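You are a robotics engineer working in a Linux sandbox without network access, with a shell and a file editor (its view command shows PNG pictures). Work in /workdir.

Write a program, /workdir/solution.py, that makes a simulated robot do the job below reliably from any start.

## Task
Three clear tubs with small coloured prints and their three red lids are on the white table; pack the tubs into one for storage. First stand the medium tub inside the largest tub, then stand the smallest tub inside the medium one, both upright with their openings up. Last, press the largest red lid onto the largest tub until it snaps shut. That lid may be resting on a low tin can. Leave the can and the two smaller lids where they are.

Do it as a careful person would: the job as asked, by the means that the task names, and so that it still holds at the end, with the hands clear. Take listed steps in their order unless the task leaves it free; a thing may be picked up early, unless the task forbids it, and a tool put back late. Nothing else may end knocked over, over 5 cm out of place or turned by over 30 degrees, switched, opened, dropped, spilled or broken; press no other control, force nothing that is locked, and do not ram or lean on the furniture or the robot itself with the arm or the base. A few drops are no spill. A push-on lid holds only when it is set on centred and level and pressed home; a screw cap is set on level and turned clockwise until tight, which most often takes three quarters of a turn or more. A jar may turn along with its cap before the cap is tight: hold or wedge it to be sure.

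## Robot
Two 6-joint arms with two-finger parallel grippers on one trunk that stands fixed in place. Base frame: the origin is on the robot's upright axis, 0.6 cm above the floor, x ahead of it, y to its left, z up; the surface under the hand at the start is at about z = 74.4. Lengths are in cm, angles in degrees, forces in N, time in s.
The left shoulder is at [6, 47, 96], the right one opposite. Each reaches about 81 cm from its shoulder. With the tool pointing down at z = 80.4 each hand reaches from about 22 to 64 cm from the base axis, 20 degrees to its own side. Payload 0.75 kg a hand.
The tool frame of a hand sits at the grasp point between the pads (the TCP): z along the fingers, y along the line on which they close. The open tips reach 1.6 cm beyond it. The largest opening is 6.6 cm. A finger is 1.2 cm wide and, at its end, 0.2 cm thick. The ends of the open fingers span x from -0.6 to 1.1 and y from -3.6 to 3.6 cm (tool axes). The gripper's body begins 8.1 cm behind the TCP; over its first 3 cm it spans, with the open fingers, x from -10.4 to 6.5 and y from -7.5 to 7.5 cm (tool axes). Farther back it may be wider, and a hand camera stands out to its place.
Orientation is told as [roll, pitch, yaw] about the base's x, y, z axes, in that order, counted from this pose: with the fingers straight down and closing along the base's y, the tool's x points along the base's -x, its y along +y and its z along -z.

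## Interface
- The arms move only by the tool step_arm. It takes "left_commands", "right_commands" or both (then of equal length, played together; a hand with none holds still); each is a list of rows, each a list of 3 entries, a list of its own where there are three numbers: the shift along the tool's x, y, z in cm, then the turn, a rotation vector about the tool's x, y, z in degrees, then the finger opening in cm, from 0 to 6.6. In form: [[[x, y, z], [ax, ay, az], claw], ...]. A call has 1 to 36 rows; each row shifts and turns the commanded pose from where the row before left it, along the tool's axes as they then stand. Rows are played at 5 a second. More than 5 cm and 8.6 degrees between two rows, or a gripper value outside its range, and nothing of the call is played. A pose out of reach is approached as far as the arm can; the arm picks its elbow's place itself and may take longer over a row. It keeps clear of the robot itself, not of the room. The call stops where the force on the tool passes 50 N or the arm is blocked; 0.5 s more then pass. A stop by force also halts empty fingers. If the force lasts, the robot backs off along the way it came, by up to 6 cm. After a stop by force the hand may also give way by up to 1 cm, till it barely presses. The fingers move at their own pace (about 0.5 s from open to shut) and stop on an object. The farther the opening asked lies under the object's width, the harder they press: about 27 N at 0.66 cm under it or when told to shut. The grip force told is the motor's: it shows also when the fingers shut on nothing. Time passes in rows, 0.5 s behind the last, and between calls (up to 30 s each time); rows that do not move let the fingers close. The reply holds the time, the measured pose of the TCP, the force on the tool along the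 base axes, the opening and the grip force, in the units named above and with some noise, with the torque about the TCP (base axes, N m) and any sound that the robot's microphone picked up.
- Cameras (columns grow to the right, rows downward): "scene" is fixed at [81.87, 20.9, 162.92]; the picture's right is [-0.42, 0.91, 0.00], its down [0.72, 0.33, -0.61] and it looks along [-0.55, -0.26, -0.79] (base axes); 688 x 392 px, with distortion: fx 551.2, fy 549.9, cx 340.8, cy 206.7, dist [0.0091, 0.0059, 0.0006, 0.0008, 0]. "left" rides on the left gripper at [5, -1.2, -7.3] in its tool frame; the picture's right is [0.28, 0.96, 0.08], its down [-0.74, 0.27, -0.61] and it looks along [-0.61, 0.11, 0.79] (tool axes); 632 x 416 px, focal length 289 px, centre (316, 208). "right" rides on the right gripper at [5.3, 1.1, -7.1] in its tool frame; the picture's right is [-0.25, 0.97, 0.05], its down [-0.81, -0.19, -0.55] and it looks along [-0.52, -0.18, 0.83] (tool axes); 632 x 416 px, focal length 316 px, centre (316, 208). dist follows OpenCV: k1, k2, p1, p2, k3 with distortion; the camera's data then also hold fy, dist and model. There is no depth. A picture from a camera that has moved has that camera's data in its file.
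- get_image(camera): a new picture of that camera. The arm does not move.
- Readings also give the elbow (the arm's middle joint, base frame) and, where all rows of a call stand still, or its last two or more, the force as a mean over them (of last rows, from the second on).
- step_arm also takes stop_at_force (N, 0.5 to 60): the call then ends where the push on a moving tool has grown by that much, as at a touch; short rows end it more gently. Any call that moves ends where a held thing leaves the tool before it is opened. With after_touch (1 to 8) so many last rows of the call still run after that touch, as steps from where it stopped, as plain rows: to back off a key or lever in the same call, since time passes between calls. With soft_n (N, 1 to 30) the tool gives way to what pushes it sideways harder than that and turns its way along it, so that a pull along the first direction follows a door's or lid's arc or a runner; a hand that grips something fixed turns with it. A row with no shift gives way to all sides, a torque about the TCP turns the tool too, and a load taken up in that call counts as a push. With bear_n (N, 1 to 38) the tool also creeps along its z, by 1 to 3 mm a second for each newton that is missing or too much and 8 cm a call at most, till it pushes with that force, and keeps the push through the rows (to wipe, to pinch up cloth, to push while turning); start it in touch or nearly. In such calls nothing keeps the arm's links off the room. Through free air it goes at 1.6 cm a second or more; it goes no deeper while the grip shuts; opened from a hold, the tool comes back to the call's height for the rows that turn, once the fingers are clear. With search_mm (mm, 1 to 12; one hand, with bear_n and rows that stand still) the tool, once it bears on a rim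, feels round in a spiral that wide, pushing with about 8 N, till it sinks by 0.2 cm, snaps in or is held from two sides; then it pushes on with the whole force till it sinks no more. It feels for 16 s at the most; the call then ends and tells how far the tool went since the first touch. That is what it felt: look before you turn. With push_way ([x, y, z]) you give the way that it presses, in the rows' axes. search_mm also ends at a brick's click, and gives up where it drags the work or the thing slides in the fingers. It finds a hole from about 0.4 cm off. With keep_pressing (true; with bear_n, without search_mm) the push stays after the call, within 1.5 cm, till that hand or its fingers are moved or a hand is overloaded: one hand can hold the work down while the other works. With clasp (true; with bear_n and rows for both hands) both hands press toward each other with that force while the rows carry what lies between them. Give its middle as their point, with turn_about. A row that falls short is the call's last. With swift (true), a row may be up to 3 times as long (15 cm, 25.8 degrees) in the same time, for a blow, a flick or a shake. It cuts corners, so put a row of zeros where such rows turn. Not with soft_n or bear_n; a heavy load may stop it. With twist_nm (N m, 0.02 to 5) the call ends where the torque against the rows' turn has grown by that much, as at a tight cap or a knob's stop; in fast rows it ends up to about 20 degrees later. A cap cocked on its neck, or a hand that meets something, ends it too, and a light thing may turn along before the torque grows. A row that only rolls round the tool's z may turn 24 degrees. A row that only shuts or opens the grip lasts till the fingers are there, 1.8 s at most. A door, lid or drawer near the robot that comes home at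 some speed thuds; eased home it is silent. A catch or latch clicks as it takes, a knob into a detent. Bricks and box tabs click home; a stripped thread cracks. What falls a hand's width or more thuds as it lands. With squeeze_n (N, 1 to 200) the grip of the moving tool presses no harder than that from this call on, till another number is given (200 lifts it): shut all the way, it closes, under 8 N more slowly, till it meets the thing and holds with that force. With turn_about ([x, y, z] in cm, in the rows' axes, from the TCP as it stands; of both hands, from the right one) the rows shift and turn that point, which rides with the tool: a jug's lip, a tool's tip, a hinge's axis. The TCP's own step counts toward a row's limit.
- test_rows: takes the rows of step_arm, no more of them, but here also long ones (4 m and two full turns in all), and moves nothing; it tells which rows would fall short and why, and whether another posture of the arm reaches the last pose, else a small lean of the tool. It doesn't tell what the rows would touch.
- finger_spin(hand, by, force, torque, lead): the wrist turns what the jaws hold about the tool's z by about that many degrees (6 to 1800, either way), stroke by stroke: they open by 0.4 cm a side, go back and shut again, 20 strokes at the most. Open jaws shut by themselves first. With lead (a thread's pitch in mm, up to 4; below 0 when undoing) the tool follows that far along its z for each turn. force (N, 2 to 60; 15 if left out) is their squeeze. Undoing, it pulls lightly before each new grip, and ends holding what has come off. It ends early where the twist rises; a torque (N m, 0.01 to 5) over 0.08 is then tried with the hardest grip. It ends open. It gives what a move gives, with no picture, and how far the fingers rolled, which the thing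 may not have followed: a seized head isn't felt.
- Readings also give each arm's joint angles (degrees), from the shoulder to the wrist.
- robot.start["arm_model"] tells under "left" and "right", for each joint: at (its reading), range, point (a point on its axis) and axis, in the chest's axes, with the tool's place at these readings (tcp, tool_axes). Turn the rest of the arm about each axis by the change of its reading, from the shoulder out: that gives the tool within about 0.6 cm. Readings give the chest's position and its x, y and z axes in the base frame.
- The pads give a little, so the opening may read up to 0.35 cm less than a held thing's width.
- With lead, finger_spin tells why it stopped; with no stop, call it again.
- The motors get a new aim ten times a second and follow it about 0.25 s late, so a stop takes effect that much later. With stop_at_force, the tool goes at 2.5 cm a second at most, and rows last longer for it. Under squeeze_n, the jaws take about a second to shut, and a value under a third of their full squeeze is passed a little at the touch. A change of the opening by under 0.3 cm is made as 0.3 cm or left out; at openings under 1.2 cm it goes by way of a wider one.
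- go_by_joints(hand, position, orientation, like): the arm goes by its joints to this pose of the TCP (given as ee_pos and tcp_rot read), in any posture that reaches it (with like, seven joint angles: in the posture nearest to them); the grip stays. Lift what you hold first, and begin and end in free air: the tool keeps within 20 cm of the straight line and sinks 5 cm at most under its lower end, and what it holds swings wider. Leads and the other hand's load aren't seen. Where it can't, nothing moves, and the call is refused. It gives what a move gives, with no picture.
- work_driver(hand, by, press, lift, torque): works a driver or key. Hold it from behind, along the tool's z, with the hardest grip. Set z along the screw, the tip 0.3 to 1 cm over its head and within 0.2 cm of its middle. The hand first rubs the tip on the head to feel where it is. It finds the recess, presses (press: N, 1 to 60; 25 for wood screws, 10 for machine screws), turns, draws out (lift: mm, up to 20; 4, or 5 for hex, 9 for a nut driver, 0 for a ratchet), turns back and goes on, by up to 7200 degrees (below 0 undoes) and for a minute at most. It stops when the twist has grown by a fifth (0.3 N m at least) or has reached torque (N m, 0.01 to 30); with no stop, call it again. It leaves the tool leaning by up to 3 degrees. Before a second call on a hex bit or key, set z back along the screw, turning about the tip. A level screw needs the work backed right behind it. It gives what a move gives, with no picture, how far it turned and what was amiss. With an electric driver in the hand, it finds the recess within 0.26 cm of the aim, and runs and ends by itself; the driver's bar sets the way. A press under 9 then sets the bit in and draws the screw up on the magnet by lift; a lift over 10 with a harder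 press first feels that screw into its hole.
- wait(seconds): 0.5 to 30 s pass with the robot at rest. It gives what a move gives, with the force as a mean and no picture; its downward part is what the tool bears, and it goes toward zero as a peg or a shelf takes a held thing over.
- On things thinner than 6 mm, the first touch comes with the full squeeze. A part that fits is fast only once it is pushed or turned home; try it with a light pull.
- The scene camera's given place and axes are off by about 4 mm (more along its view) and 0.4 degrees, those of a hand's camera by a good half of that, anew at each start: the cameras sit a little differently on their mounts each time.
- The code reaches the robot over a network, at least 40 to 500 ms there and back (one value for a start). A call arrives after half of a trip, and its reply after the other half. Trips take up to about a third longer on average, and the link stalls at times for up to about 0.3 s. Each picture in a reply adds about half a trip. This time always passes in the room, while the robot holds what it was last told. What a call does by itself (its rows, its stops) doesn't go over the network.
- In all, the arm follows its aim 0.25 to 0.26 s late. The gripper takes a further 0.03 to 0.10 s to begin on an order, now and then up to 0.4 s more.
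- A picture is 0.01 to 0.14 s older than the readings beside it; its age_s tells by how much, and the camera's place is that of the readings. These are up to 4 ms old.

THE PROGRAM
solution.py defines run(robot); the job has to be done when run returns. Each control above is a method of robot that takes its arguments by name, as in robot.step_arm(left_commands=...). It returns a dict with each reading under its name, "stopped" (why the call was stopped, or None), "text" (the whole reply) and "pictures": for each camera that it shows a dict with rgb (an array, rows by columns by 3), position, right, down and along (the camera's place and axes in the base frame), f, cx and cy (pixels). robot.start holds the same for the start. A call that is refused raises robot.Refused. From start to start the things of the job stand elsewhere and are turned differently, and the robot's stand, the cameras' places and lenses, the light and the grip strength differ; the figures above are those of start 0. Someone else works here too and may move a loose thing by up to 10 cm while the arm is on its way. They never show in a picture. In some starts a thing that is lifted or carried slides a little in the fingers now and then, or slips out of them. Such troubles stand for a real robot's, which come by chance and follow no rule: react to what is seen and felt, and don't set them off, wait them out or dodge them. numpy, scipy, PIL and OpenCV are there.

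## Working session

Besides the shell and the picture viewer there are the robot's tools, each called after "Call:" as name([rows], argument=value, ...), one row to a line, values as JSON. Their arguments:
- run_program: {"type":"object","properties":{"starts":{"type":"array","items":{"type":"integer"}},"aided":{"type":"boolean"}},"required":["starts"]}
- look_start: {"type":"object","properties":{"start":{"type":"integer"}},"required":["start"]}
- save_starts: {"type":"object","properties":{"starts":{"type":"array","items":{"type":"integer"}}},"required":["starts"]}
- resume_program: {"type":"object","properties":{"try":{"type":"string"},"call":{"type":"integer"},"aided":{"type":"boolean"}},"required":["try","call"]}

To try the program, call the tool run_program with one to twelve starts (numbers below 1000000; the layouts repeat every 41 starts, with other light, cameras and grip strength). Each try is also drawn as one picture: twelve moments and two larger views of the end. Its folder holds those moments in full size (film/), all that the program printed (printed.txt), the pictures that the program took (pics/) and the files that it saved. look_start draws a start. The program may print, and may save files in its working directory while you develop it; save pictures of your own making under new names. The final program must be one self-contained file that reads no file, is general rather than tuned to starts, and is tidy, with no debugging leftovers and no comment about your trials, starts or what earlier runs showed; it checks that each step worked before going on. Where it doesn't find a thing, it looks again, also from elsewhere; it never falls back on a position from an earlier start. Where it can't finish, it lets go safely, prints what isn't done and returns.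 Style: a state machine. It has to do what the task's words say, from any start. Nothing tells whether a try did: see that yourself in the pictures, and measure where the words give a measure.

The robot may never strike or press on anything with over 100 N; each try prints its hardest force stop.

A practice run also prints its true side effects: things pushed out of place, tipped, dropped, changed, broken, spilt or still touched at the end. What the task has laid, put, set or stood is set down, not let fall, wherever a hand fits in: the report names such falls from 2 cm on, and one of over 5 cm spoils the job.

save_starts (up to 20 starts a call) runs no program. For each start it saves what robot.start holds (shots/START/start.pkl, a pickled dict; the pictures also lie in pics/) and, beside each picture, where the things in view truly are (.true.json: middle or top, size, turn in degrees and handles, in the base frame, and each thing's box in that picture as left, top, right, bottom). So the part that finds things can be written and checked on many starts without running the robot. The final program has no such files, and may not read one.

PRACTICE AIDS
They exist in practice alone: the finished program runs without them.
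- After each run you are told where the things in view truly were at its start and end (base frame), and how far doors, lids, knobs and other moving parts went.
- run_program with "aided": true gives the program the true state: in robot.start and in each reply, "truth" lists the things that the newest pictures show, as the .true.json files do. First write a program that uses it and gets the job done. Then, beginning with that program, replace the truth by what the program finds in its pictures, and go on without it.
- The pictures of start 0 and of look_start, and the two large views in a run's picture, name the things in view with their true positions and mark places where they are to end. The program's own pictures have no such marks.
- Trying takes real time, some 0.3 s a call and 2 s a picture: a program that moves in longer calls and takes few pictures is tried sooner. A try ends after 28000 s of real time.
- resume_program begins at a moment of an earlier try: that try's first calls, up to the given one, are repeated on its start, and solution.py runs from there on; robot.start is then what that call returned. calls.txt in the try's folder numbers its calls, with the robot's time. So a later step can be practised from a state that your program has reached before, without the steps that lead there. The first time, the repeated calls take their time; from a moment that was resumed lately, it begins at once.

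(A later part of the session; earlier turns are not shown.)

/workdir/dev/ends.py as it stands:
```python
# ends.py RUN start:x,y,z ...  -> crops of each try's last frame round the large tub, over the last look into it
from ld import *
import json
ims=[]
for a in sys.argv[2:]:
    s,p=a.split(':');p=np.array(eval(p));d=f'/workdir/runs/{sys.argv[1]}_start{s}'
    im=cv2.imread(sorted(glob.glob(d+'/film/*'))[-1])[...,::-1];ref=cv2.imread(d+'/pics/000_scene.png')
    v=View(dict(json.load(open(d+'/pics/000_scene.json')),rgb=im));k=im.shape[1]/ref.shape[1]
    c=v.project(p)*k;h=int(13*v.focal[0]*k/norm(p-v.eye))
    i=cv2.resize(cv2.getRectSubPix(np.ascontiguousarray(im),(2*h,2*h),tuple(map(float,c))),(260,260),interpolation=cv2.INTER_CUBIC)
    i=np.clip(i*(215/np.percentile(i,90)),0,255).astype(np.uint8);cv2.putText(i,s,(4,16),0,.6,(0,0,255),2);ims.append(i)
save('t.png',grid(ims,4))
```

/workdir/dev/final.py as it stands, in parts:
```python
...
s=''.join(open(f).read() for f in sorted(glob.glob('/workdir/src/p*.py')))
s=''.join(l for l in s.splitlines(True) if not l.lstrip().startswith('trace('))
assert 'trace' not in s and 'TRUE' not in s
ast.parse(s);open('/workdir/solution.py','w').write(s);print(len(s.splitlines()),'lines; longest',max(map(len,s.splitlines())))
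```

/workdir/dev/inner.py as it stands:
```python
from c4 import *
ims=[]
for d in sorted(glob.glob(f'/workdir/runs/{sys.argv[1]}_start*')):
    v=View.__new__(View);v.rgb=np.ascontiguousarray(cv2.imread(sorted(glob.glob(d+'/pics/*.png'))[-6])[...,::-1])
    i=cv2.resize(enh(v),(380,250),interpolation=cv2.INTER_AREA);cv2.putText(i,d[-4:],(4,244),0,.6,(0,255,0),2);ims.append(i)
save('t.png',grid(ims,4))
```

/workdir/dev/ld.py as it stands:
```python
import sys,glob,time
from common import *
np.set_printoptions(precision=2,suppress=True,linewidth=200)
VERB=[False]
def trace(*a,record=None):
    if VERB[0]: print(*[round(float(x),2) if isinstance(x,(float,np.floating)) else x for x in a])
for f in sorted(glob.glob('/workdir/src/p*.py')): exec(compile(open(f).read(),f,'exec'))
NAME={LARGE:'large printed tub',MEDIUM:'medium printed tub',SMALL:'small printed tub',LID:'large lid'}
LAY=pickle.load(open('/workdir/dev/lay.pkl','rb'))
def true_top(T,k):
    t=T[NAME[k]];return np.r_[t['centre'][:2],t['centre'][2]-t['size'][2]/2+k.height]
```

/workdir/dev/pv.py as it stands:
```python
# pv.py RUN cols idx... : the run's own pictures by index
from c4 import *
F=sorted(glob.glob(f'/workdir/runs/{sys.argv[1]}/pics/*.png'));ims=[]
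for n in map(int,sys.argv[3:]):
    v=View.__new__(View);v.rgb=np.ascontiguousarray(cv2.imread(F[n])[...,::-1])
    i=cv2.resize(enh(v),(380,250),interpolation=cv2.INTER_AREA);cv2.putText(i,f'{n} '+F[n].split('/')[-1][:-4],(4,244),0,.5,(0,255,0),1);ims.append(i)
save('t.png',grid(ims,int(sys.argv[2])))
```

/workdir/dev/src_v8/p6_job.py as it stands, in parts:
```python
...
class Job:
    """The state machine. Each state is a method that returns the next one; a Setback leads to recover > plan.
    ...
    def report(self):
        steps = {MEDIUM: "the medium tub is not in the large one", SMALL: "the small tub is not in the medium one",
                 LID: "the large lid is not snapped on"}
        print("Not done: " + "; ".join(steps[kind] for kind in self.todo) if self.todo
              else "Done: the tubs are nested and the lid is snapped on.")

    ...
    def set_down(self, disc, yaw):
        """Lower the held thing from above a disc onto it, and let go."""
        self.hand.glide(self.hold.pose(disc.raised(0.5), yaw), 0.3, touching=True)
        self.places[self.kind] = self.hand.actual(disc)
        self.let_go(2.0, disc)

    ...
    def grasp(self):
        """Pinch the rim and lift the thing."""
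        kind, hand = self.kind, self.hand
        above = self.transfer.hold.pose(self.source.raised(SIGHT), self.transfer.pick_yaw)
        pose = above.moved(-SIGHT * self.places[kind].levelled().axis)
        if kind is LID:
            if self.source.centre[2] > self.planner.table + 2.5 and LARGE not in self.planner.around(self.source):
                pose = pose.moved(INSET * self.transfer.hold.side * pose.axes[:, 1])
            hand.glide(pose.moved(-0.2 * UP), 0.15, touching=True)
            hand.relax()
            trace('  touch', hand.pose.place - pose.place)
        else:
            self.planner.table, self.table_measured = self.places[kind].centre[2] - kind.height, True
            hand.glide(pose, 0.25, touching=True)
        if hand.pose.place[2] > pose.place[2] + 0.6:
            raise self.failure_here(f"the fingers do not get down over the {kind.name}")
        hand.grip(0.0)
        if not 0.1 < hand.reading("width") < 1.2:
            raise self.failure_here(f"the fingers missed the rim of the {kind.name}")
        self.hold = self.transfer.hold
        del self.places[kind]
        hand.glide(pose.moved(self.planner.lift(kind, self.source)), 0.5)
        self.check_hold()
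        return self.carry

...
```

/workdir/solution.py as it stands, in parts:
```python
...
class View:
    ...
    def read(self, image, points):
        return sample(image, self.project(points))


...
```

Call:
run_program(starts=[2000,2003,2004,2007,2010,2013,2016,2019,2022,2025,2028,2031])

```text
start 2000: the program ran to its end; ended at 278 s after 170 calls; force stops 0; side effects: none; picture: runs/055_start2000/film.png
truly, at the start (base frame, cm): medium printed tub middle [63.3, 71.7, 78.6], turned 115.0 degrees; tub large top [47.9, 78.6, 76.1], turned -154.0 degrees; small printed tub middle [26.2, 68.5, 78.0], turned -76.0 degrees; tub medium top [63.3, 71.7, 76.1], turned 115.0 degrees; large printed tub middle [47.9, 78.6, 79.2], turned -154.0 degrees; porridge oats box middle [69.3, 41.9, 86.9], turned 71.0 degrees
truly, at the end (base frame, cm): medium printed tub middle [48.1, 78.2, 78.9], turned 124.0 degrees; large printed tub middle [47.6, 78.4, 79.2], turned -154.0 degrees; large lid middle [47.6, 78.4, 82.4], turned -44.0 degrees; porridge oats box middle [69.3, 41.9, 86.9], turned 71.0 degrees
carry: the left arm stopped in row 12 (left hand): the held thing left the tool; the commanded pose is now the measured one
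approach: the large lid lies otherwise than planned for
approach: the large lid lies otherwise than planned for
Done: the tubs are nested and the lid is snapped on.

start 2003: the program ran to its end; ended at 216 s after 118 calls; force stops 0; side effects: none; picture: runs/055_start2003/film.png
truly, at the start (base frame, cm): medium printed tub middle [44.8, -33.3, 77.4], turned 127.0 degrees; tub large top [47.2, -1.3, 74.9], turned 9.0 degrees; small printed tub middle [26.9, -4.4, 76.8], turned 113.0 degrees; tub medium top [44.8, -33.3, 74.9], turned 127.0 degrees; large printed tub middle [47.2, -1.3, 78.0], turned 9.0 degrees; large lid middle [51.1, 23.4, 78.5], turned -89.0 degrees; can of tuna middle [51.1, 23.4, 76.5], turned -89.0 degrees; washing-up liquid pump middle [41.0, -58.7, 92.5], slid to -0.0 (shut 0.0, open 1.3); small lid middle [63.8, -13.9, 75.0], turned -137.0 degrees; porridge oats box middle [55.7, -56.4, 85.9], turned -62.0 degrees; medium lid middle [66.4, -33.3, 75.0], turned -42.0 degrees; washing-up liquid middle [39.9, -59.2, 81.9], turned 115.0 degrees; funnel middle [70.2, 3.7, 80.8], turned -67.0 degrees; kitchen roll middle [68.5, -52.9, 86.1], turned -3.0 degrees
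truly, at the end (base frame, cm): medium printed tub middle [47.0, -2.2, 77.7], turned -162.0 degrees; large printed tub middle [46.6, -1.9, 78.0], turned 0.0 degrees; washing-up liquid pump middle [41.0, -58.7, 92.5], slid to -0.0 (shut 0.0, open 1.3); washing-up liquid middle [39.9, -59.2, 81.9], turned 115.0 degrees; kitchen scale tare button middle [33.1, 51.8, 76.5], slid to -0.0 (shut 0.0, open 0.2); porridge oats box middle [55.7, -56.4, 85.9], turned -62.0 degrees; kitchen scale middle [39.3, 59.8, 75.5], turned -70.0 degrees; kitchen roll middle [68.5, -52.9, 86.1], turned -3.0 degrees
truly, parts that move: washing-up liquid pump slides from 0 (shut) to 13 (open) mm: -0 at the start, -0 to -0 on the way, -0 at the end; kitchen scale tare button slides from 0 (shut) to 2 (open) mm: -0 at the start, -0 to -0 on the way, -0 at the end
Done: the tubs are nested and the lid is snapped on.

start 2004: the program ran to its end; ended at 190 s after 118 calls; force stops 0; side effects: none; picture: runs/055_start2004/film.png
truly, at the start (base frame, cm): medium printed tub middle [50.2, -12.0, 76.9], turned 162.0 degrees; tub large top [48.3, 4.1, 74.4], turned 130.0 degrees; small printed tub middle [23.4, -8.8, 76.3], turned -12.0 degrees; tub medium top [50.2, -12.0, 74.4], turned 162.0 degrees; large printed tub middle [48.3, 4.1, 77.5], turned 130.0 degrees; large lid middle [52.5, 20.5, 78.0], turned -102.0 degrees; can of tuna middle [52.5, 20.5, 76.0], turned -102.0 degrees; small lid middle [63.8, -1.8, 74.6], turned -45.0 degrees; medium lid middle [67.1, -19.3, 74.6], turned -105.0 degrees
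truly, at the end (base frame, cm): medium printed tub middle [46.9, 3.5, 77.2], turned -123.0 degrees; large printed tub middle [47.4, 3.6, 77.5], turned 137.0 degrees; kitchen scale tare button middle [30.1, 50.0, 76.0], slid to -0.0 (shut 0.0, open 0.2); kitchen scale middle [33.5, 59.6, 75.0], turned -52.0 degrees
truly, parts that move: kitchen scale tare button slides from 0 (shut) to 2 (open) mm: -0 at the start, -0 to -0 on the way, -0 at the end
Done: the tubs are nested and the lid is snapped on.

start 2007: the program ran to its end; ended at 248 s after 152 calls; force stops 0; side effects: none; picture: runs/055_start2007/film.png
truly, at the start (base frame, cm): medium printed tub middle [70.0, -22.0, 78.3], turned 68.0 degrees; small printed tub middle [37.3, -5.9, 77.7], turned 70.0 degrees; tub medium top [70.0, -22.0, 75.8], turned 68.0 degrees; large printed tub middle [53.1, -0.6, 78.9], turned 105.0 degrees; large lid middle [57.3, 28.5, 79.5], turned -65.0 degrees; can of tuna middle [57.3, 28.5, 77.4], turned -65.0 degrees; porridge oats box middle [60.4, -49.9, 86.1], turned -56.0 degrees
truly, at the end (base frame, cm): medium printed tub middle [53.2, -0.9, 78.6], turned 85.0 degrees; small printed tub middle [53.4, -0.2, 78.3], turned -59.0 degrees; tub medium top [53.2, -0.9, 76.1], turned 85.0 degrees; large printed tub middle [53.0, -0.9, 78.9], turned 106.0 degrees; porridge oats box middle [60.4, -49.9, 86.1], turned -56.0 degrees; kitchen scale middle [39.8, 67.0, 76.4], turned -54.0 degrees
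approach: the small tub lies otherwise than planned for
approach: the small tub is not seen where it was
Done: the tubs are nested and the lid is snapped on.

start 2010: the program ran to its end; ended at 239 s after 144 calls; force stops 0; side effects: none; picture: runs/055_start2010/film.png
truly, at the start (base frame, cm): medium printed tub middle [66.1, -26.4, 77.9], turned 66.0 degrees; tub large top [57.5, -0.7, 75.4], turned 13.0 degrees; small printed tub middle [42.1, -13.6, 77.3], turned 126.0 degrees; tub medium top [66.1, -26.4, 75.4], turned 66.0 degrees; large printed tub middle [57.5, -0.7, 78.5], turned 13.0 degrees; large lid middle [46.9, 24.1, 79.0], turned -131.0 degrees; porridge oats box middle [56.4, -56.6, 85.1], turned 63.0 degrees; can of tuna middle [46.9, 24.1, 77.0], turned -131.0 degrees
truly, at the end (base frame, cm): large printed tub middle [57.4, -0.6, 78.5], turned 14.0 degrees; porridge oats box middle [56.4, -56.6, 85.1], turned 63.0 degrees; can of tuna middle [46.9, 24.1, 77.0], turned -131.0 degrees
approach: the medium tub is not seen where it was
Done: the tubs are nested and the lid is snapped on.

start 2013: the program ran to its end; ended at 157 s after 117 calls; force stops 0; side effects: none; picture: runs/055_start2013/film.png
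truly, at the start (base frame, cm): medium printed tub middle [60.6, 20.0, 77.3], turned 33.0 degrees; tub large top [43.4, 49.8, 74.8], turned -19.0 degrees; small printed tub middle [43.8, 27.4, 76.7], turned 75.0 degrees; tub medium top [60.6, 20.0, 74.8], turned 33.0 degrees; large printed tub middle [43.4, 49.8, 77.9], turned -19.0 degrees; large lid middle [24.3, 42.8, 78.5], turned -43.0 degrees; porridge oats box middle [41.9, 76.4, 85.8], turned -144.0 degrees; small lid middle [67.2, 50.1, 75.0], turned -39.0 degrees
truly, at the end (base frame, cm): medium printed tub middle [43.5, 49.6, 77.6], turned 57.0 degrees; small printed tub middle [43.7, 50.1, 77.3], turned 107.0 degrees; large printed tub middle [43.4, 49.7, 77.9], turned -20.0 degrees; large lid middle [43.4, 49.7, 81.1], turned -4.0 degrees; can of tuna middle [24.3, 42.8, 76.4], turned -43.0 degrees; porridge oats box middle [41.9, 76.4, 85.8], turned -144.0 degrees
Done: the tubs are nested and the lid is snapped on.

start 2016: the program ran to its end; ended at 283 s after 147 calls; force stops 0; side effects: none; picture: runs/055_start2016/film.png
truly, at the start (base frame, cm): medium printed tub middle [18.6, -109.4, 78.6], turned -149.0 degrees; tub large top [47.5, -84.0, 76.1], turned 2.0 degrees; small printed tub middle [11.2, -92.6, 78.0], turned 59.0 degrees; tub medium top [18.6, -109.4, 76.1], turned -149.0 degrees; large printed tub middle [47.5, -84.0, 79.2], turned 2.0 degrees; washing-up liquid pump middle [43.5, -61.3, 93.7], slid to -0.0 (shut 0.0, open 1.3); washing-up liquid middle [43.2, -60.2, 83.2], turned 17.0 degrees
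truly, at the end (base frame, cm): medium printed tub middle [47.2, -83.7, 78.9], turned -90.0 degrees; tub large top [47.1, -83.6, 76.1], turned 2.0 degrees; small printed tub middle [47.5, -83.1, 78.6], turned 101.0 degrees; large printed tub middle [47.1, -83.6, 79.2], turned 2.0 degrees; washing-up liquid pump middle [43.5, -61.3, 93.7], slid to -0.0 (shut 0.0, open 1.3); washing-up liquid middle [43.2, -60.2, 83.2], turned 17.0 degrees; funnel middle [60.4, -55.6, 82.1], turned -122.0 degrees
truly, parts that move: washing-up liquid pump slides from 0 (shut) to 13 (open) mm: -0 at the start, -0 to -0 on the way, -0 at the end
Done: the tubs are nested and the lid is snapped on.

start 2019: the program ran to its end; ended at 473 s after 270 calls; force stops 1, the hardest at 50 N; side effects: none; picture: runs/055_start2019/film.png
truly, at the start (base frame, cm): medium printed tub middle [47.4, -16.1, 77.4], turned 112.0 degrees; tub large top [44.8, -2.1, 74.9], turned -22.0 degrees; small printed tub middle [24.3, 10.6, 76.8], turned -106.0 degrees; tub medium top [47.4, -16.1, 74.9], turned 112.0 degrees; large printed tub middle [44.8, -2.1, 78.0], turned -22.0 degrees; large lid middle [40.1, 18.7, 78.6], turned -88.0 degrees; can of tuna middle [40.1, 18.7, 76.5], turned -88.0 degrees; medium lid middle [61.6, -15.4, 75.1], turned -73.0 degrees; porridge oats box middle [62.1, -35.4, 85.0], turned 36.0 degrees; small lid middle [63.2, 2.6, 75.1], turned -37.0 degrees; kitchen roll middle [73.7, -5.4, 86.1], turned -32.0 degrees
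truly, at the end (base frame, cm): medium printed tub middle [44.3, -3.6, 77.7], turned 125.0 degrees; tub large top [43.8, -3.3, 74.9], turned -21.0 degrees; small printed tub middle [43.9, -3.1, 77.4], turned 166.0 degrees; tub medium top [44.3, -3.6, 75.2], turned 125.0 degrees; large printed tub middle [43.8, -3.3, 78.0], turned -21.0 degrees; kitchen scale tare button middle [34.9, 58.3, 76.5], slid to -0.0 (shut 0.0, open 0.2); kitchen scale middle [41.6, 66.0, 75.5], turned -73.0 degrees; porridge oats box middle [62.1, -35.4, 85.0], turned 36.0 degrees; can of tuna middle [40.3, 18.5, 76.5], turned -88.0 degrees
truly, parts that move: kitchen scale tare button slides from 0 (shut) to 2 (open) mm: -0 at the start, -0 to -0 on the way, -0 at the end
approach: the small tub is not seen where it was
carry: the left arm stopped in row 16 (left hand): the held thing left the tool; the commanded pose is now the measured one
approach: the large lid lies otherwise than planned for
lay_lid: the left arm stopped in row 11 (left hand): the held thing left the tool; the commanded pose is now the measured one
approach: the large lid lies otherwise than planned for
grasp: the fingers missed the rim of the large lid
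press: the lid does not snap
press: the lid does not snap
Done: the tubs are nested and the lid is snapped on.

start 2022: the program ran to its end; ended at 175 s after 119 calls; force stops 0; side effects: none; picture: runs/055_start2022/film.png
truly, at the start (base frame, cm): medium printed tub middle [51.4, -27.2, 77.6], turned -34.0 degrees; tub large top [43.8, -8.7, 75.1], turned -109.0 degrees; small printed tub middle [30.1, -23.9, 77.0], turned -104.0 degrees; tub medium top [51.4, -27.2, 75.1], turned -34.0 degrees; large printed tub middle [43.8, -8.7, 78.2], turned -109.0 degrees; porridge oats box middle [52.1, -51.6, 85.0], turned -18.0 degrees; washing-up liquid pump middle [65.3, -48.6, 92.7], slid to -0.0 (shut 0.0, open 1.3); small lid middle [64.2, -13.5, 75.3], turned -108.0 degrees; medium lid middle [67.6, -31.6, 75.3], turned -143.0 degrees; large lid middle [38.5, 28.3, 78.8], turned -91.0 degrees; washing-up liquid middle [66.1, -47.7, 82.2], turned -42.0 degrees; can of tuna middle [38.5, 28.3, 76.7], turned -91.0 degrees; funnel middle [78.0, -16.1, 81.1], turned -69.0 degrees
truly, at the end (base frame, cm): medium printed tub middle [44.4, -8.7, 77.9], turned -18.0 degrees; tub large top [44.1, -8.8, 75.1], turned -109.0 degrees; small printed tub middle [44.5, -9.4, 77.6], turned -106.0 degrees; tub medium top [44.4, -8.7, 75.4], turned -18.0 degrees; large printed tub middle [44.1, -8.8, 78.2], turned -109.0 degrees; porridge oats box middle [52.1, -51.6, 85.0], turned -18.0 degrees; can of tuna middle [38.5, 28.2, 76.7], turned -91.0 degrees; kitchen scale middle [30.4, 71.4, 75.7], turned -86.0 degrees
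truly, parts that move: washing-up liquid pump slides from 0 (shut) to 13 (open) mm: -0 at the start, -0 to -0 on the way, -0 at the end
Done: the tubs are nested and the lid is snapped on.

start 2025: the program ran to its end; ended at 598 s after 288 calls; force stops 0; side effects: tub small was dropped, not set down; picture: runs/055_start2025/film.png
truly, at the start (base frame, cm): medium printed tub middle [66.3, -26.2, 78.5], turned -31.0 degrees; tub large top [62.1, -9.7, 76.0], turned 31.0 degrees; small printed tub middle [43.8, -5.6, 77.9], turned -74.0 degrees; tub medium top [66.3, -26.2, 76.0], turned -31.0 degrees; large printed tub middle [62.1, -9.7, 79.1], turned 31.0 degrees; large lid middle [56.0, 12.0, 79.7], turned -103.0 degrees; can of tuna middle [56.0, 12.0, 77.6], turned -103.0 degrees; kitchen scale tare button middle [37.7, 49.5, 77.6], slid to -0.0 (shut 0.0, open 0.2)
truly, at the end (base frame, cm): medium printed tub middle [62.5, -10.9, 78.8], turned 17.0 degrees; tub large top [62.2, -11.2, 76.0], turned 29.0 degrees; small printed tub middle [62.9, -11.1, 78.5], turned -123.0 degrees; tub medium top [62.5, -10.9, 76.3], turned 17.0 degrees; large printed tub middle [62.2, -11.2, 79.1], turned 29.0 degrees
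truly, parts that move: kitchen scale tare button slides from 0 (shut) to 2 (open) mm: -0 at the start, -0 to -0 on the way, -0 at the end
carry: the right arm stopped in row 10 (right hand): the held thing left the tool; the commanded pose is now the measured one
approach: the large lid lies otherwise than planned for
grasp: the fingers missed the rim of the large lid
grasp: the fingers missed the rim of the large lid
carry: the right arm stopped in row 4 (right hand): the held thing left the tool; the commanded pose is now the measured one
approach: the large lid lies otherwise than planned for
grasp: the fingers do not get down over the large lid
grasp: the fingers do not get down over the large lid
grasp: the right arm stopped in row 5 (right hand): the held thing left the tool; the commanded pose is now the measured one
approach: the large lid lies otherwise than planned for
Done: the tubs are nested and the lid is snapped on.

start 2028: the program ran to its end; ended at 241 s after 131 calls; force stops 0; side effects: none; picture: runs/055_start2028/film.png
truly, at the start (base frame, cm): medium printed tub middle [50.5, -16.0, 78.4], turned -81.0 degrees; tub large top [56.5, 2.1, 75.9], turned -155.0 degrees; small printed tub middle [40.1, -14.7, 77.8], turned -82.0 degrees; tub medium top [50.5, -16.0, 75.9], turned -81.0 degrees; large printed tub middle [56.5, 2.1, 79.0], turned -155.0 degrees; large lid middle [58.3, 16.8, 79.5], turned -90.0 degrees; can of tuna middle [58.3, 16.8, 77.5], turned -90.0 degrees; small lid middle [68.0, -2.2, 76.0], turned -100.0 degrees
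truly, at the end (base frame, cm): medium printed tub middle [56.5, 2.7, 78.7], turned -144.0 degrees; small printed tub middle [56.8, 2.6, 78.4], turned 149.0 degrees; large printed tub middle [56.2, 2.8, 79.0], turned -154.0 degrees; kitchen scale tare button middle [33.0, 59.4, 77.5], slid to -0.0 (shut 0.0, open 0.2); kitchen scale middle [40.9, 65.9, 76.5], turned -84.0 degrees
truly, parts that move: kitchen scale tare button slides from 0 (shut) to 2 (open) mm: -0 at the start, -0 to -0 on the way, -0 at the end
approach: the large lid lies otherwise than planned for
Done: the tubs are nested and the lid is snapped on.

start 2031: the program ran to its end; ended at 234 s after 155 calls; force stops 0; side effects: none; picture: runs/055_start2031/film.png
truly, at the start (base frame, cm): medium printed tub middle [45.9, -22.1, 77.9], turned 146.0 degrees; tub large top [49.3, -2.1, 75.4], turned 121.0 degrees; small printed tub middle [26.7, 7.3, 77.3], turned 114.0 degrees; tub medium top [45.9, -22.1, 75.4], turned 146.0 degrees; large printed tub middle [49.3, -2.1, 78.5], turned 121.0 degrees; large lid middle [43.9, 26.4, 79.1], turned -130.0 degrees; can of tuna middle [43.9, 26.4, 77.0], turned -130.0 degrees; medium lid middle [66.1, -17.0, 75.6], turned -99.0 degrees; small lid middle [64.9, 2.0, 75.6], turned -122.0 degrees
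truly, at the end (base frame, cm): medium printed tub middle [49.5, -2.9, 78.2], turned 135.0 degrees; large printed tub middle [49.1, -2.6, 78.5], turned 116.0 degrees; kitchen scale tare button middle [28.2, 61.2, 77.1], slid to -0.0 (shut 0.0, open 0.2); kitchen scale middle [37.6, 65.2, 76.0], turned -99.0 degrees; can of tuna middle [44.0, 26.4, 77.0], turned -130.0 degrees
truly, parts that move: kitchen scale tare button slides from 0 (shut) to 2 (open) mm: -0 at the start, -0 to -0 on the way, -0 at the end
grasp: the left arm stopped in row 6 (left hand): the held thing left the tool; the commanded pose is now the measured one
approach: the large lid lies otherwise than planned for
Done: the tubs are nested and the lid is snapped on.
```

```bash
cd /workdir/dev; python3 ends.py 055 2000:47.6,78.4,79.2 2003:46.6,-1.9,78.0 2004:47.4,3.6,77.5 2007:53.0,-0.9,78.9 2010:57.4,-0.6,78.5 2013:43.4,49.7,77.9 2016:47.1,-83.6,79.2 2019:43.8,-3.3,78.0 2022:44.1,-8.8,78.2 2025:62.2,-11.2,79.1 2028:56.2,2.8,79.0 2031:49.1,-2.6,78.5 | head; cp t.png ends055.png; python3 inner.py 055 | head; cp t.png inner055.png; ls ../runs/055_start2025/pics | grep png | head -50 | tr '\n' ' '; python3 pv.py 055_start2025 4 22 23 24 25 26 27 28 29 30 31 32 33 34 35 36 37 38 39 40 41; cp t.png a.png
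```

```text
000_left.png 000_right.png 000_scene.png 006_scene.png 011_right.png 014_right.png 016_right.png 019_right.png 021_right.png 024_right.png 026_right.png 031_right.png 034_right.png 037_right.png 043_right.png 045_right.png 049_right.png 054_right.png 057_right.png 059_right.png 061_right.png 064_right.png 067_right.png 069_right.png 074_right.png 081_right.png 088_left.png 091_left.png 094_left.png 096_left.png 106_left.png 108_left.png 110_left.png 120_left.png 123_left.png 125_left.png 131_left.png 133_left.png 137_left.png 139_left.png 148_right.png 150_right.png 152_right.png 154_right.png 158_right.png 160_right.png 162_right.png 168_right.png 177_scene.png 181_right.png 
```

View /workdir/dev/ends055.png

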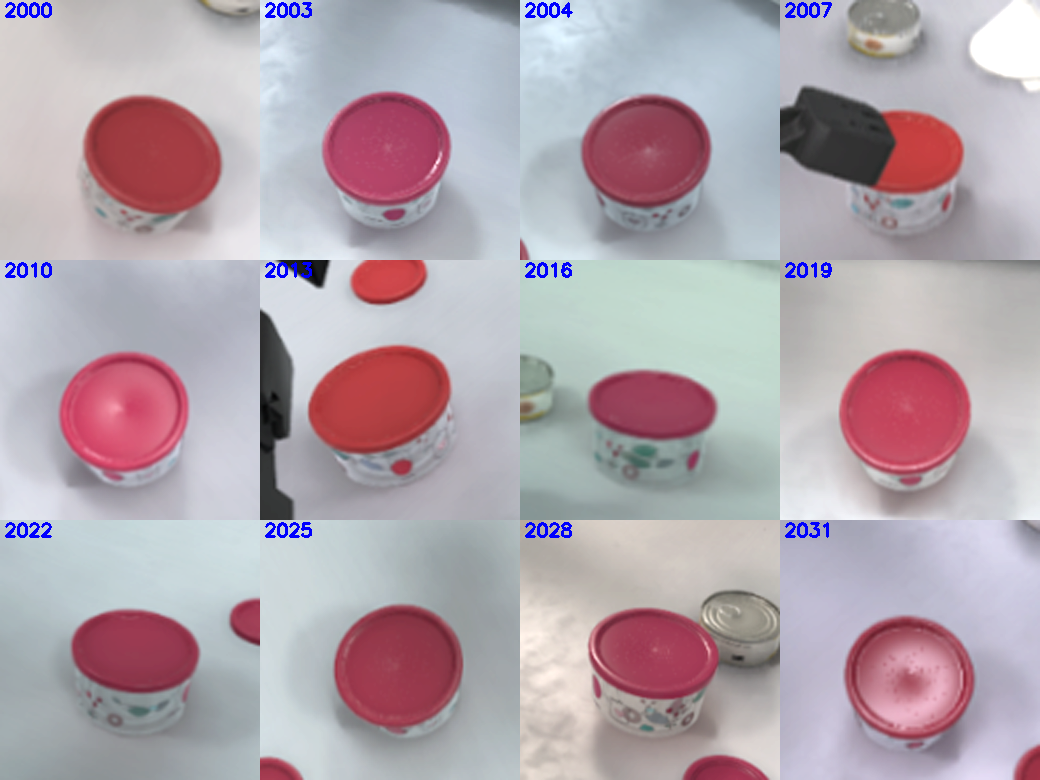

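View /workdir/dev/inner055.png

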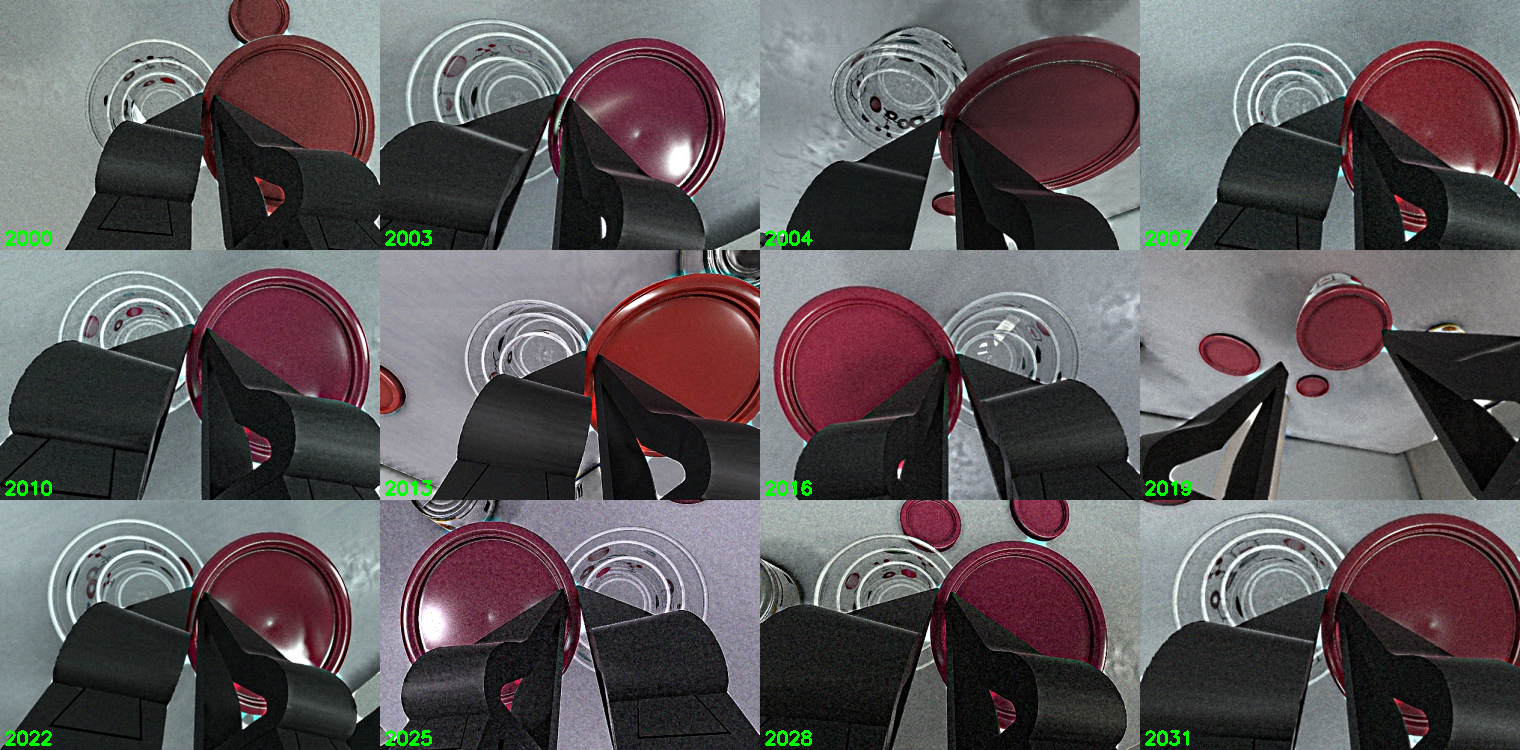

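View /workdir/dev/a.png

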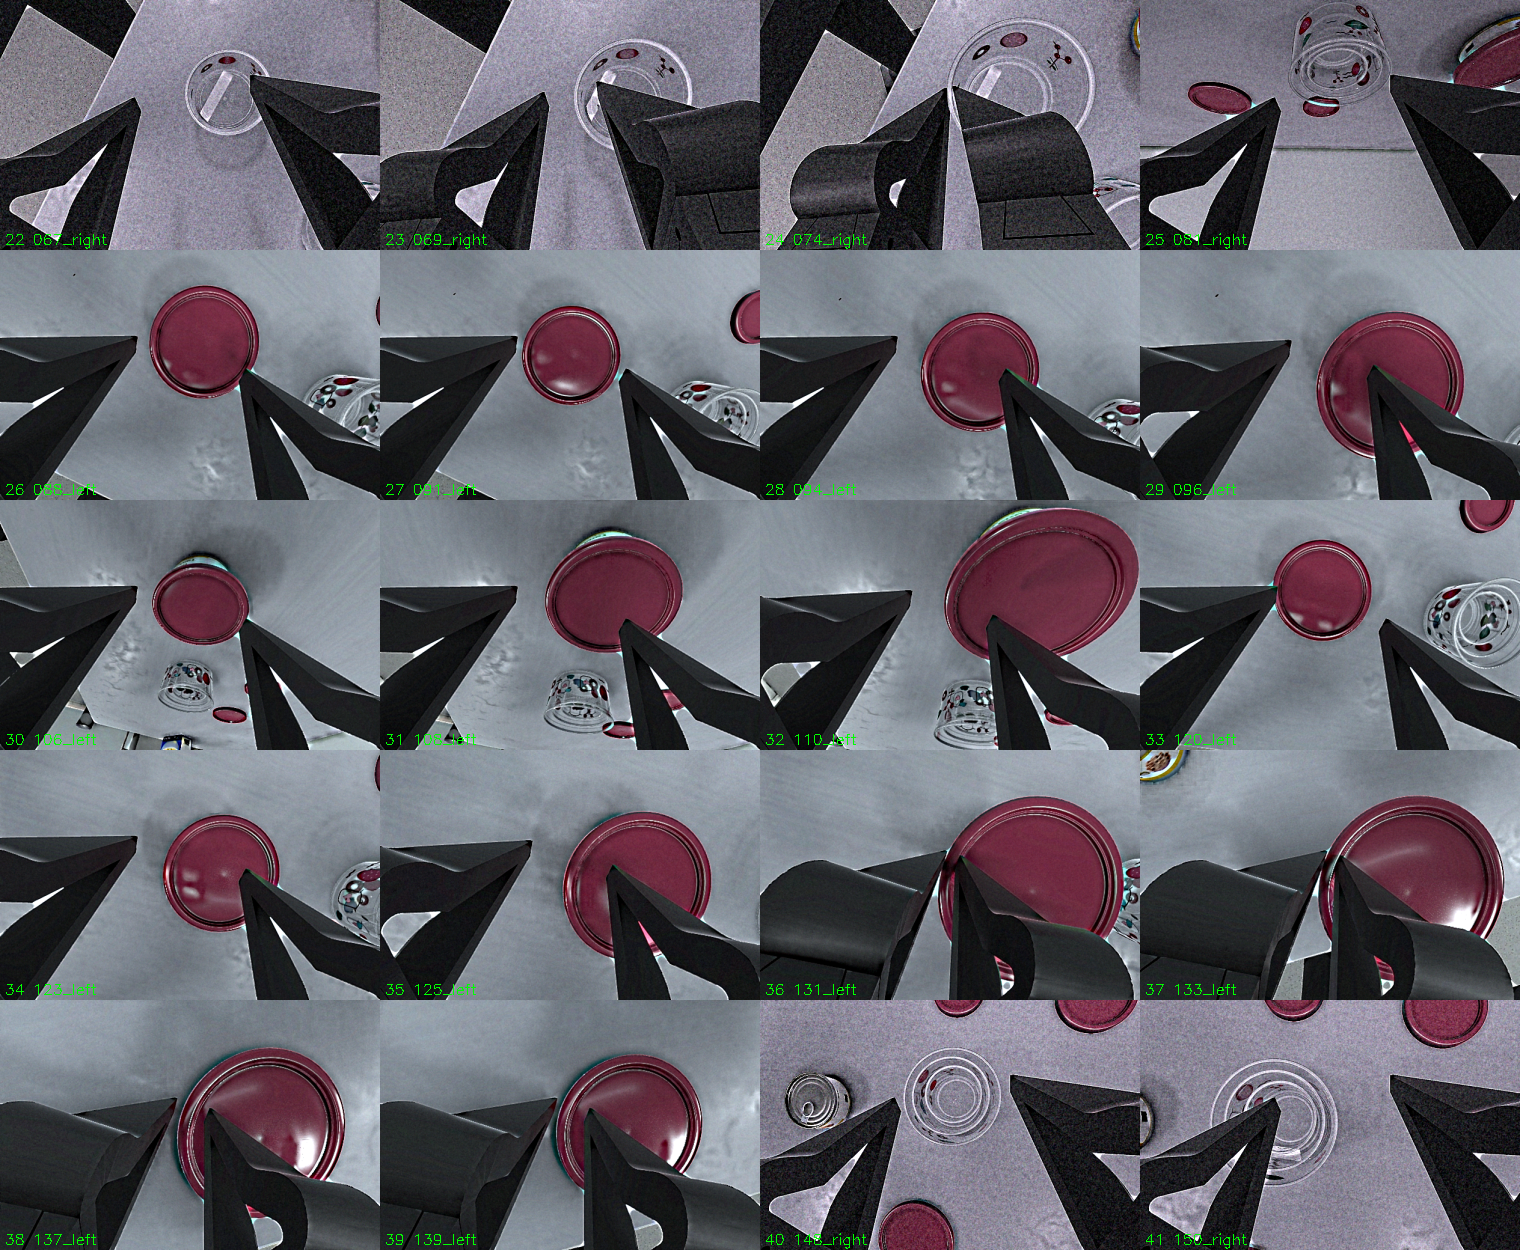

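```bash
cd /workdir; sed -n '/        self.first_look = None/,/def park/p' src/p6_job.py | grep -v trace | head -42; sed -n '/def get_clear/,/^    def [a-f,h-z]/p' src/p6_job.py | grep -v trace | head -36; grep -n "may_be_inside" src/p6_job.py; sed -n '/def plan(self)/,/def scout/p' src/p6_job.py | grep -v trace | head -16; sed -n '/^class Link/,/^class [A-KM-Z]/p' src/p4_arm.py | head -36
```

```text
        self.first_look = None              # the camera's place and the thing's centre at the last rough look
        self.hand = self.hands[0]           # the one at work
        self.mishap = self.hand.pose.place  # where that hand was when something last went wrong
        self.transfer = None                # the plan for the next thing
        self.source = self.hold = None      # where that thing was picked up, and how it is held
        self.mouth = None                   # the large tub's rim as seen from right above
        self.beside = self.glimpse = None   # a pose that shows this rim past the load, and the rim as seen from there
        self.presses = []                   # the ways of pressing that are still to be tried on the laid lid
        self.layings = 0                    # how often the lid has been laid on the tub
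        self.table_measured = False
        self.may_be_inside = False          # whether a tub that is lost from sight may be in the large one

    def run(self):
        state, setbacks = self.begin, 0
        while state:
            try:
                state = state()
            except (Setback, self.link.robot.Refused, ValueError) as setback:  # the last: a fit without a solution
                print(f"{state.__name__}: {setback}")
                setbacks += 1
                state = self.recover if setbacks < PATIENCE else self.give_up if setbacks < PATIENCE + 3 else None
        self.report()

    def report(self):
        steps = {MEDIUM: "the medium tub is not in the large one", SMALL: "the small tub is not in the medium one",
                 LID: "the large lid is not snapped on"}
        print("Not done: " + "; ".join(steps[kind] for kind in self.todo) if self.todo
              else "Done: the tubs are nested and the lid is snapped on.")

    @property
    def kind(self):
        return self.todo[0]

    # -- moving and looking --

    def failure_here(self, reason):
        """A setback after which the next try should be made from another pose."""
        self.planner.shun(self.hand.pose)
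        return Setback(reason)

    def travel(self, hand, station, load=SPREAD):
        route = self.planner.route(hand, hand.station, station, load)
    def get_clear(self):
        """Set back what the hand at work still holds, and raise it off the things."""
        hand = self.hand
        for each in self.hands:
            if not each.anchored:
                each.anchor()
        if self.hold and hand.reading("width") > 0.1:
            kind, yaw = self.kind, self.transfer.pick_yaw
            hand.glide(hand.pose.moved(self.planner.hover(kind, hand.pose.to_base(self.hold.disc))), 0.3)
            above = self.hold.pose(self.source, yaw).moved(self.planner.lift(kind, self.source))
            self.travel(hand, hand.station_for(above), self.hold.balls(kind))
            self.check_hold()
            self.set_down(self.source, yaw)
        self.hold = None
        if hand.pose.place[2] < TABLE + 14:
            hand.grip(max(hand.opening, 1.5))
            hand.glide(hand.pose.moved(5 * UP), 0.3)

    def adopt_leads(self):
52:        self.may_be_inside = False          # whether a tub that is lost from sight may be in the large one
267:        self.may_be_inside = self.kind is not LID
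274:            return self.peer if self.may_be_inside and LARGE in self.places else self.survey
365:        self.may_be_inside = kind is not LID
403:        self.may_be_inside = False
410:        self.look(LARGE, WIDE if self.may_be_inside else ROUGH, view)
413:        self.may_be_inside = False
    def plan(self):
        """Choose the hand, the hold and the goal for the next thing."""
        kind, planner = self.kind, self.planner
        if kind not in self.places or LARGE not in self.places:
            return self.peer if self.may_be_inside and LARGE in self.places else self.survey
        if self.presses:
            return self.press
        source, goal = self.places[kind].levelled(), Disc(self.places[LARGE].centre).raised(NESTED[kind])
        options = [] if LARGE in planner.around(source) else planner.transfers(kind, source, goal, True)
        if not options or options[0].cost > 4:
            taken = [lead.centre for lead in self.leads if lead.kind is LID] + [d.centre for d in self.places.values()]
            options = sorted(options + planner.relays(kind, source, goal, taken), key=lambda o: o.cost)
        for option in options[:6]:
            hold, pick = option.hold, option.hold.pose(source, option.pick_yaw)
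            self.park(but=hold.hand)
            poses = hold.viewing(pick, STANDOFF), pick.moved(-0.5 * UP)
class Link:
    """The robot, with its latest readings."""

    def __init__(self, robot):
        self.robot = robot
        self.reply = robot.start
        self.snapped = False  # whether a snap has been heard

    def call(self, control, **arguments):
        self.reply = getattr(self.robot, control)(**arguments)
        self.snapped |= "snap" in self.reply["text"]
        return self.reply

    def picture(self, camera):
        return self.robot.get_image(camera=camera)["pictures"][camera]


class Hand(Arm):
```

```bash
cd /workdir; python3 - <<'E'
f='src/p6_job.py';s=open(f).read()
def sub(a,b):
    global s
    assert s.count(a)==1,a;s=s.replace(a,b)
sub('''        self.table_measured = False
''','''        self.slipped = set()                # the kinds that have slipped from the fingers and not been taken up since
        self.table_measured = False
''')
sub('''              else "Done: the tubs are nested and the lid is snapped on.")
''','''              else "The tubs are nested and the lid is snapped on.")
        for kind in self.slipped.difference(self.todo):
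            print(f"Not done as asked: the {kind.name} slipped into its place instead of being set down.")
''')
sub('''            self.set_down(self.source, yaw)
        self.hold = None
''','''            self.set_down(self.source, yaw)
        elif self.hold:
            self.slipped.add(self.kind)
        self.hold = None
''')
sub('''        self.hold = self.transfer.hold
        del self.places[kind]
''','''        self.hold = self.transfer.hold
        self.slipped.discard(kind)
        del self.places[kind]
''')
open(f,'w').write(s)
E
mkdir -p dev/src_v9; cp src/*.py dev/src_v9/; python3 dev/final.py; cp solution.py dev/final_v9.py; python3 - <<'E'
import solution as S
j=S.Job.__new__(S.Job)
for j.todo,j.slipped in (([],set()),([],{S.SMALL}),([S.LID],{S.LID,S.MEDIUM})): j.report();print('--')
E
```

```text
1553 lines; longest 120
The tubs are nested and the lid is snapped on.
--
The tubs are nested and the lid is snapped on.
Not done as asked: the small tub slipped into its place instead of being set down.
--
Not done: the large lid is not snapped on
Not done as asked: the medium tub slipped into its place instead of being set down.
--
```

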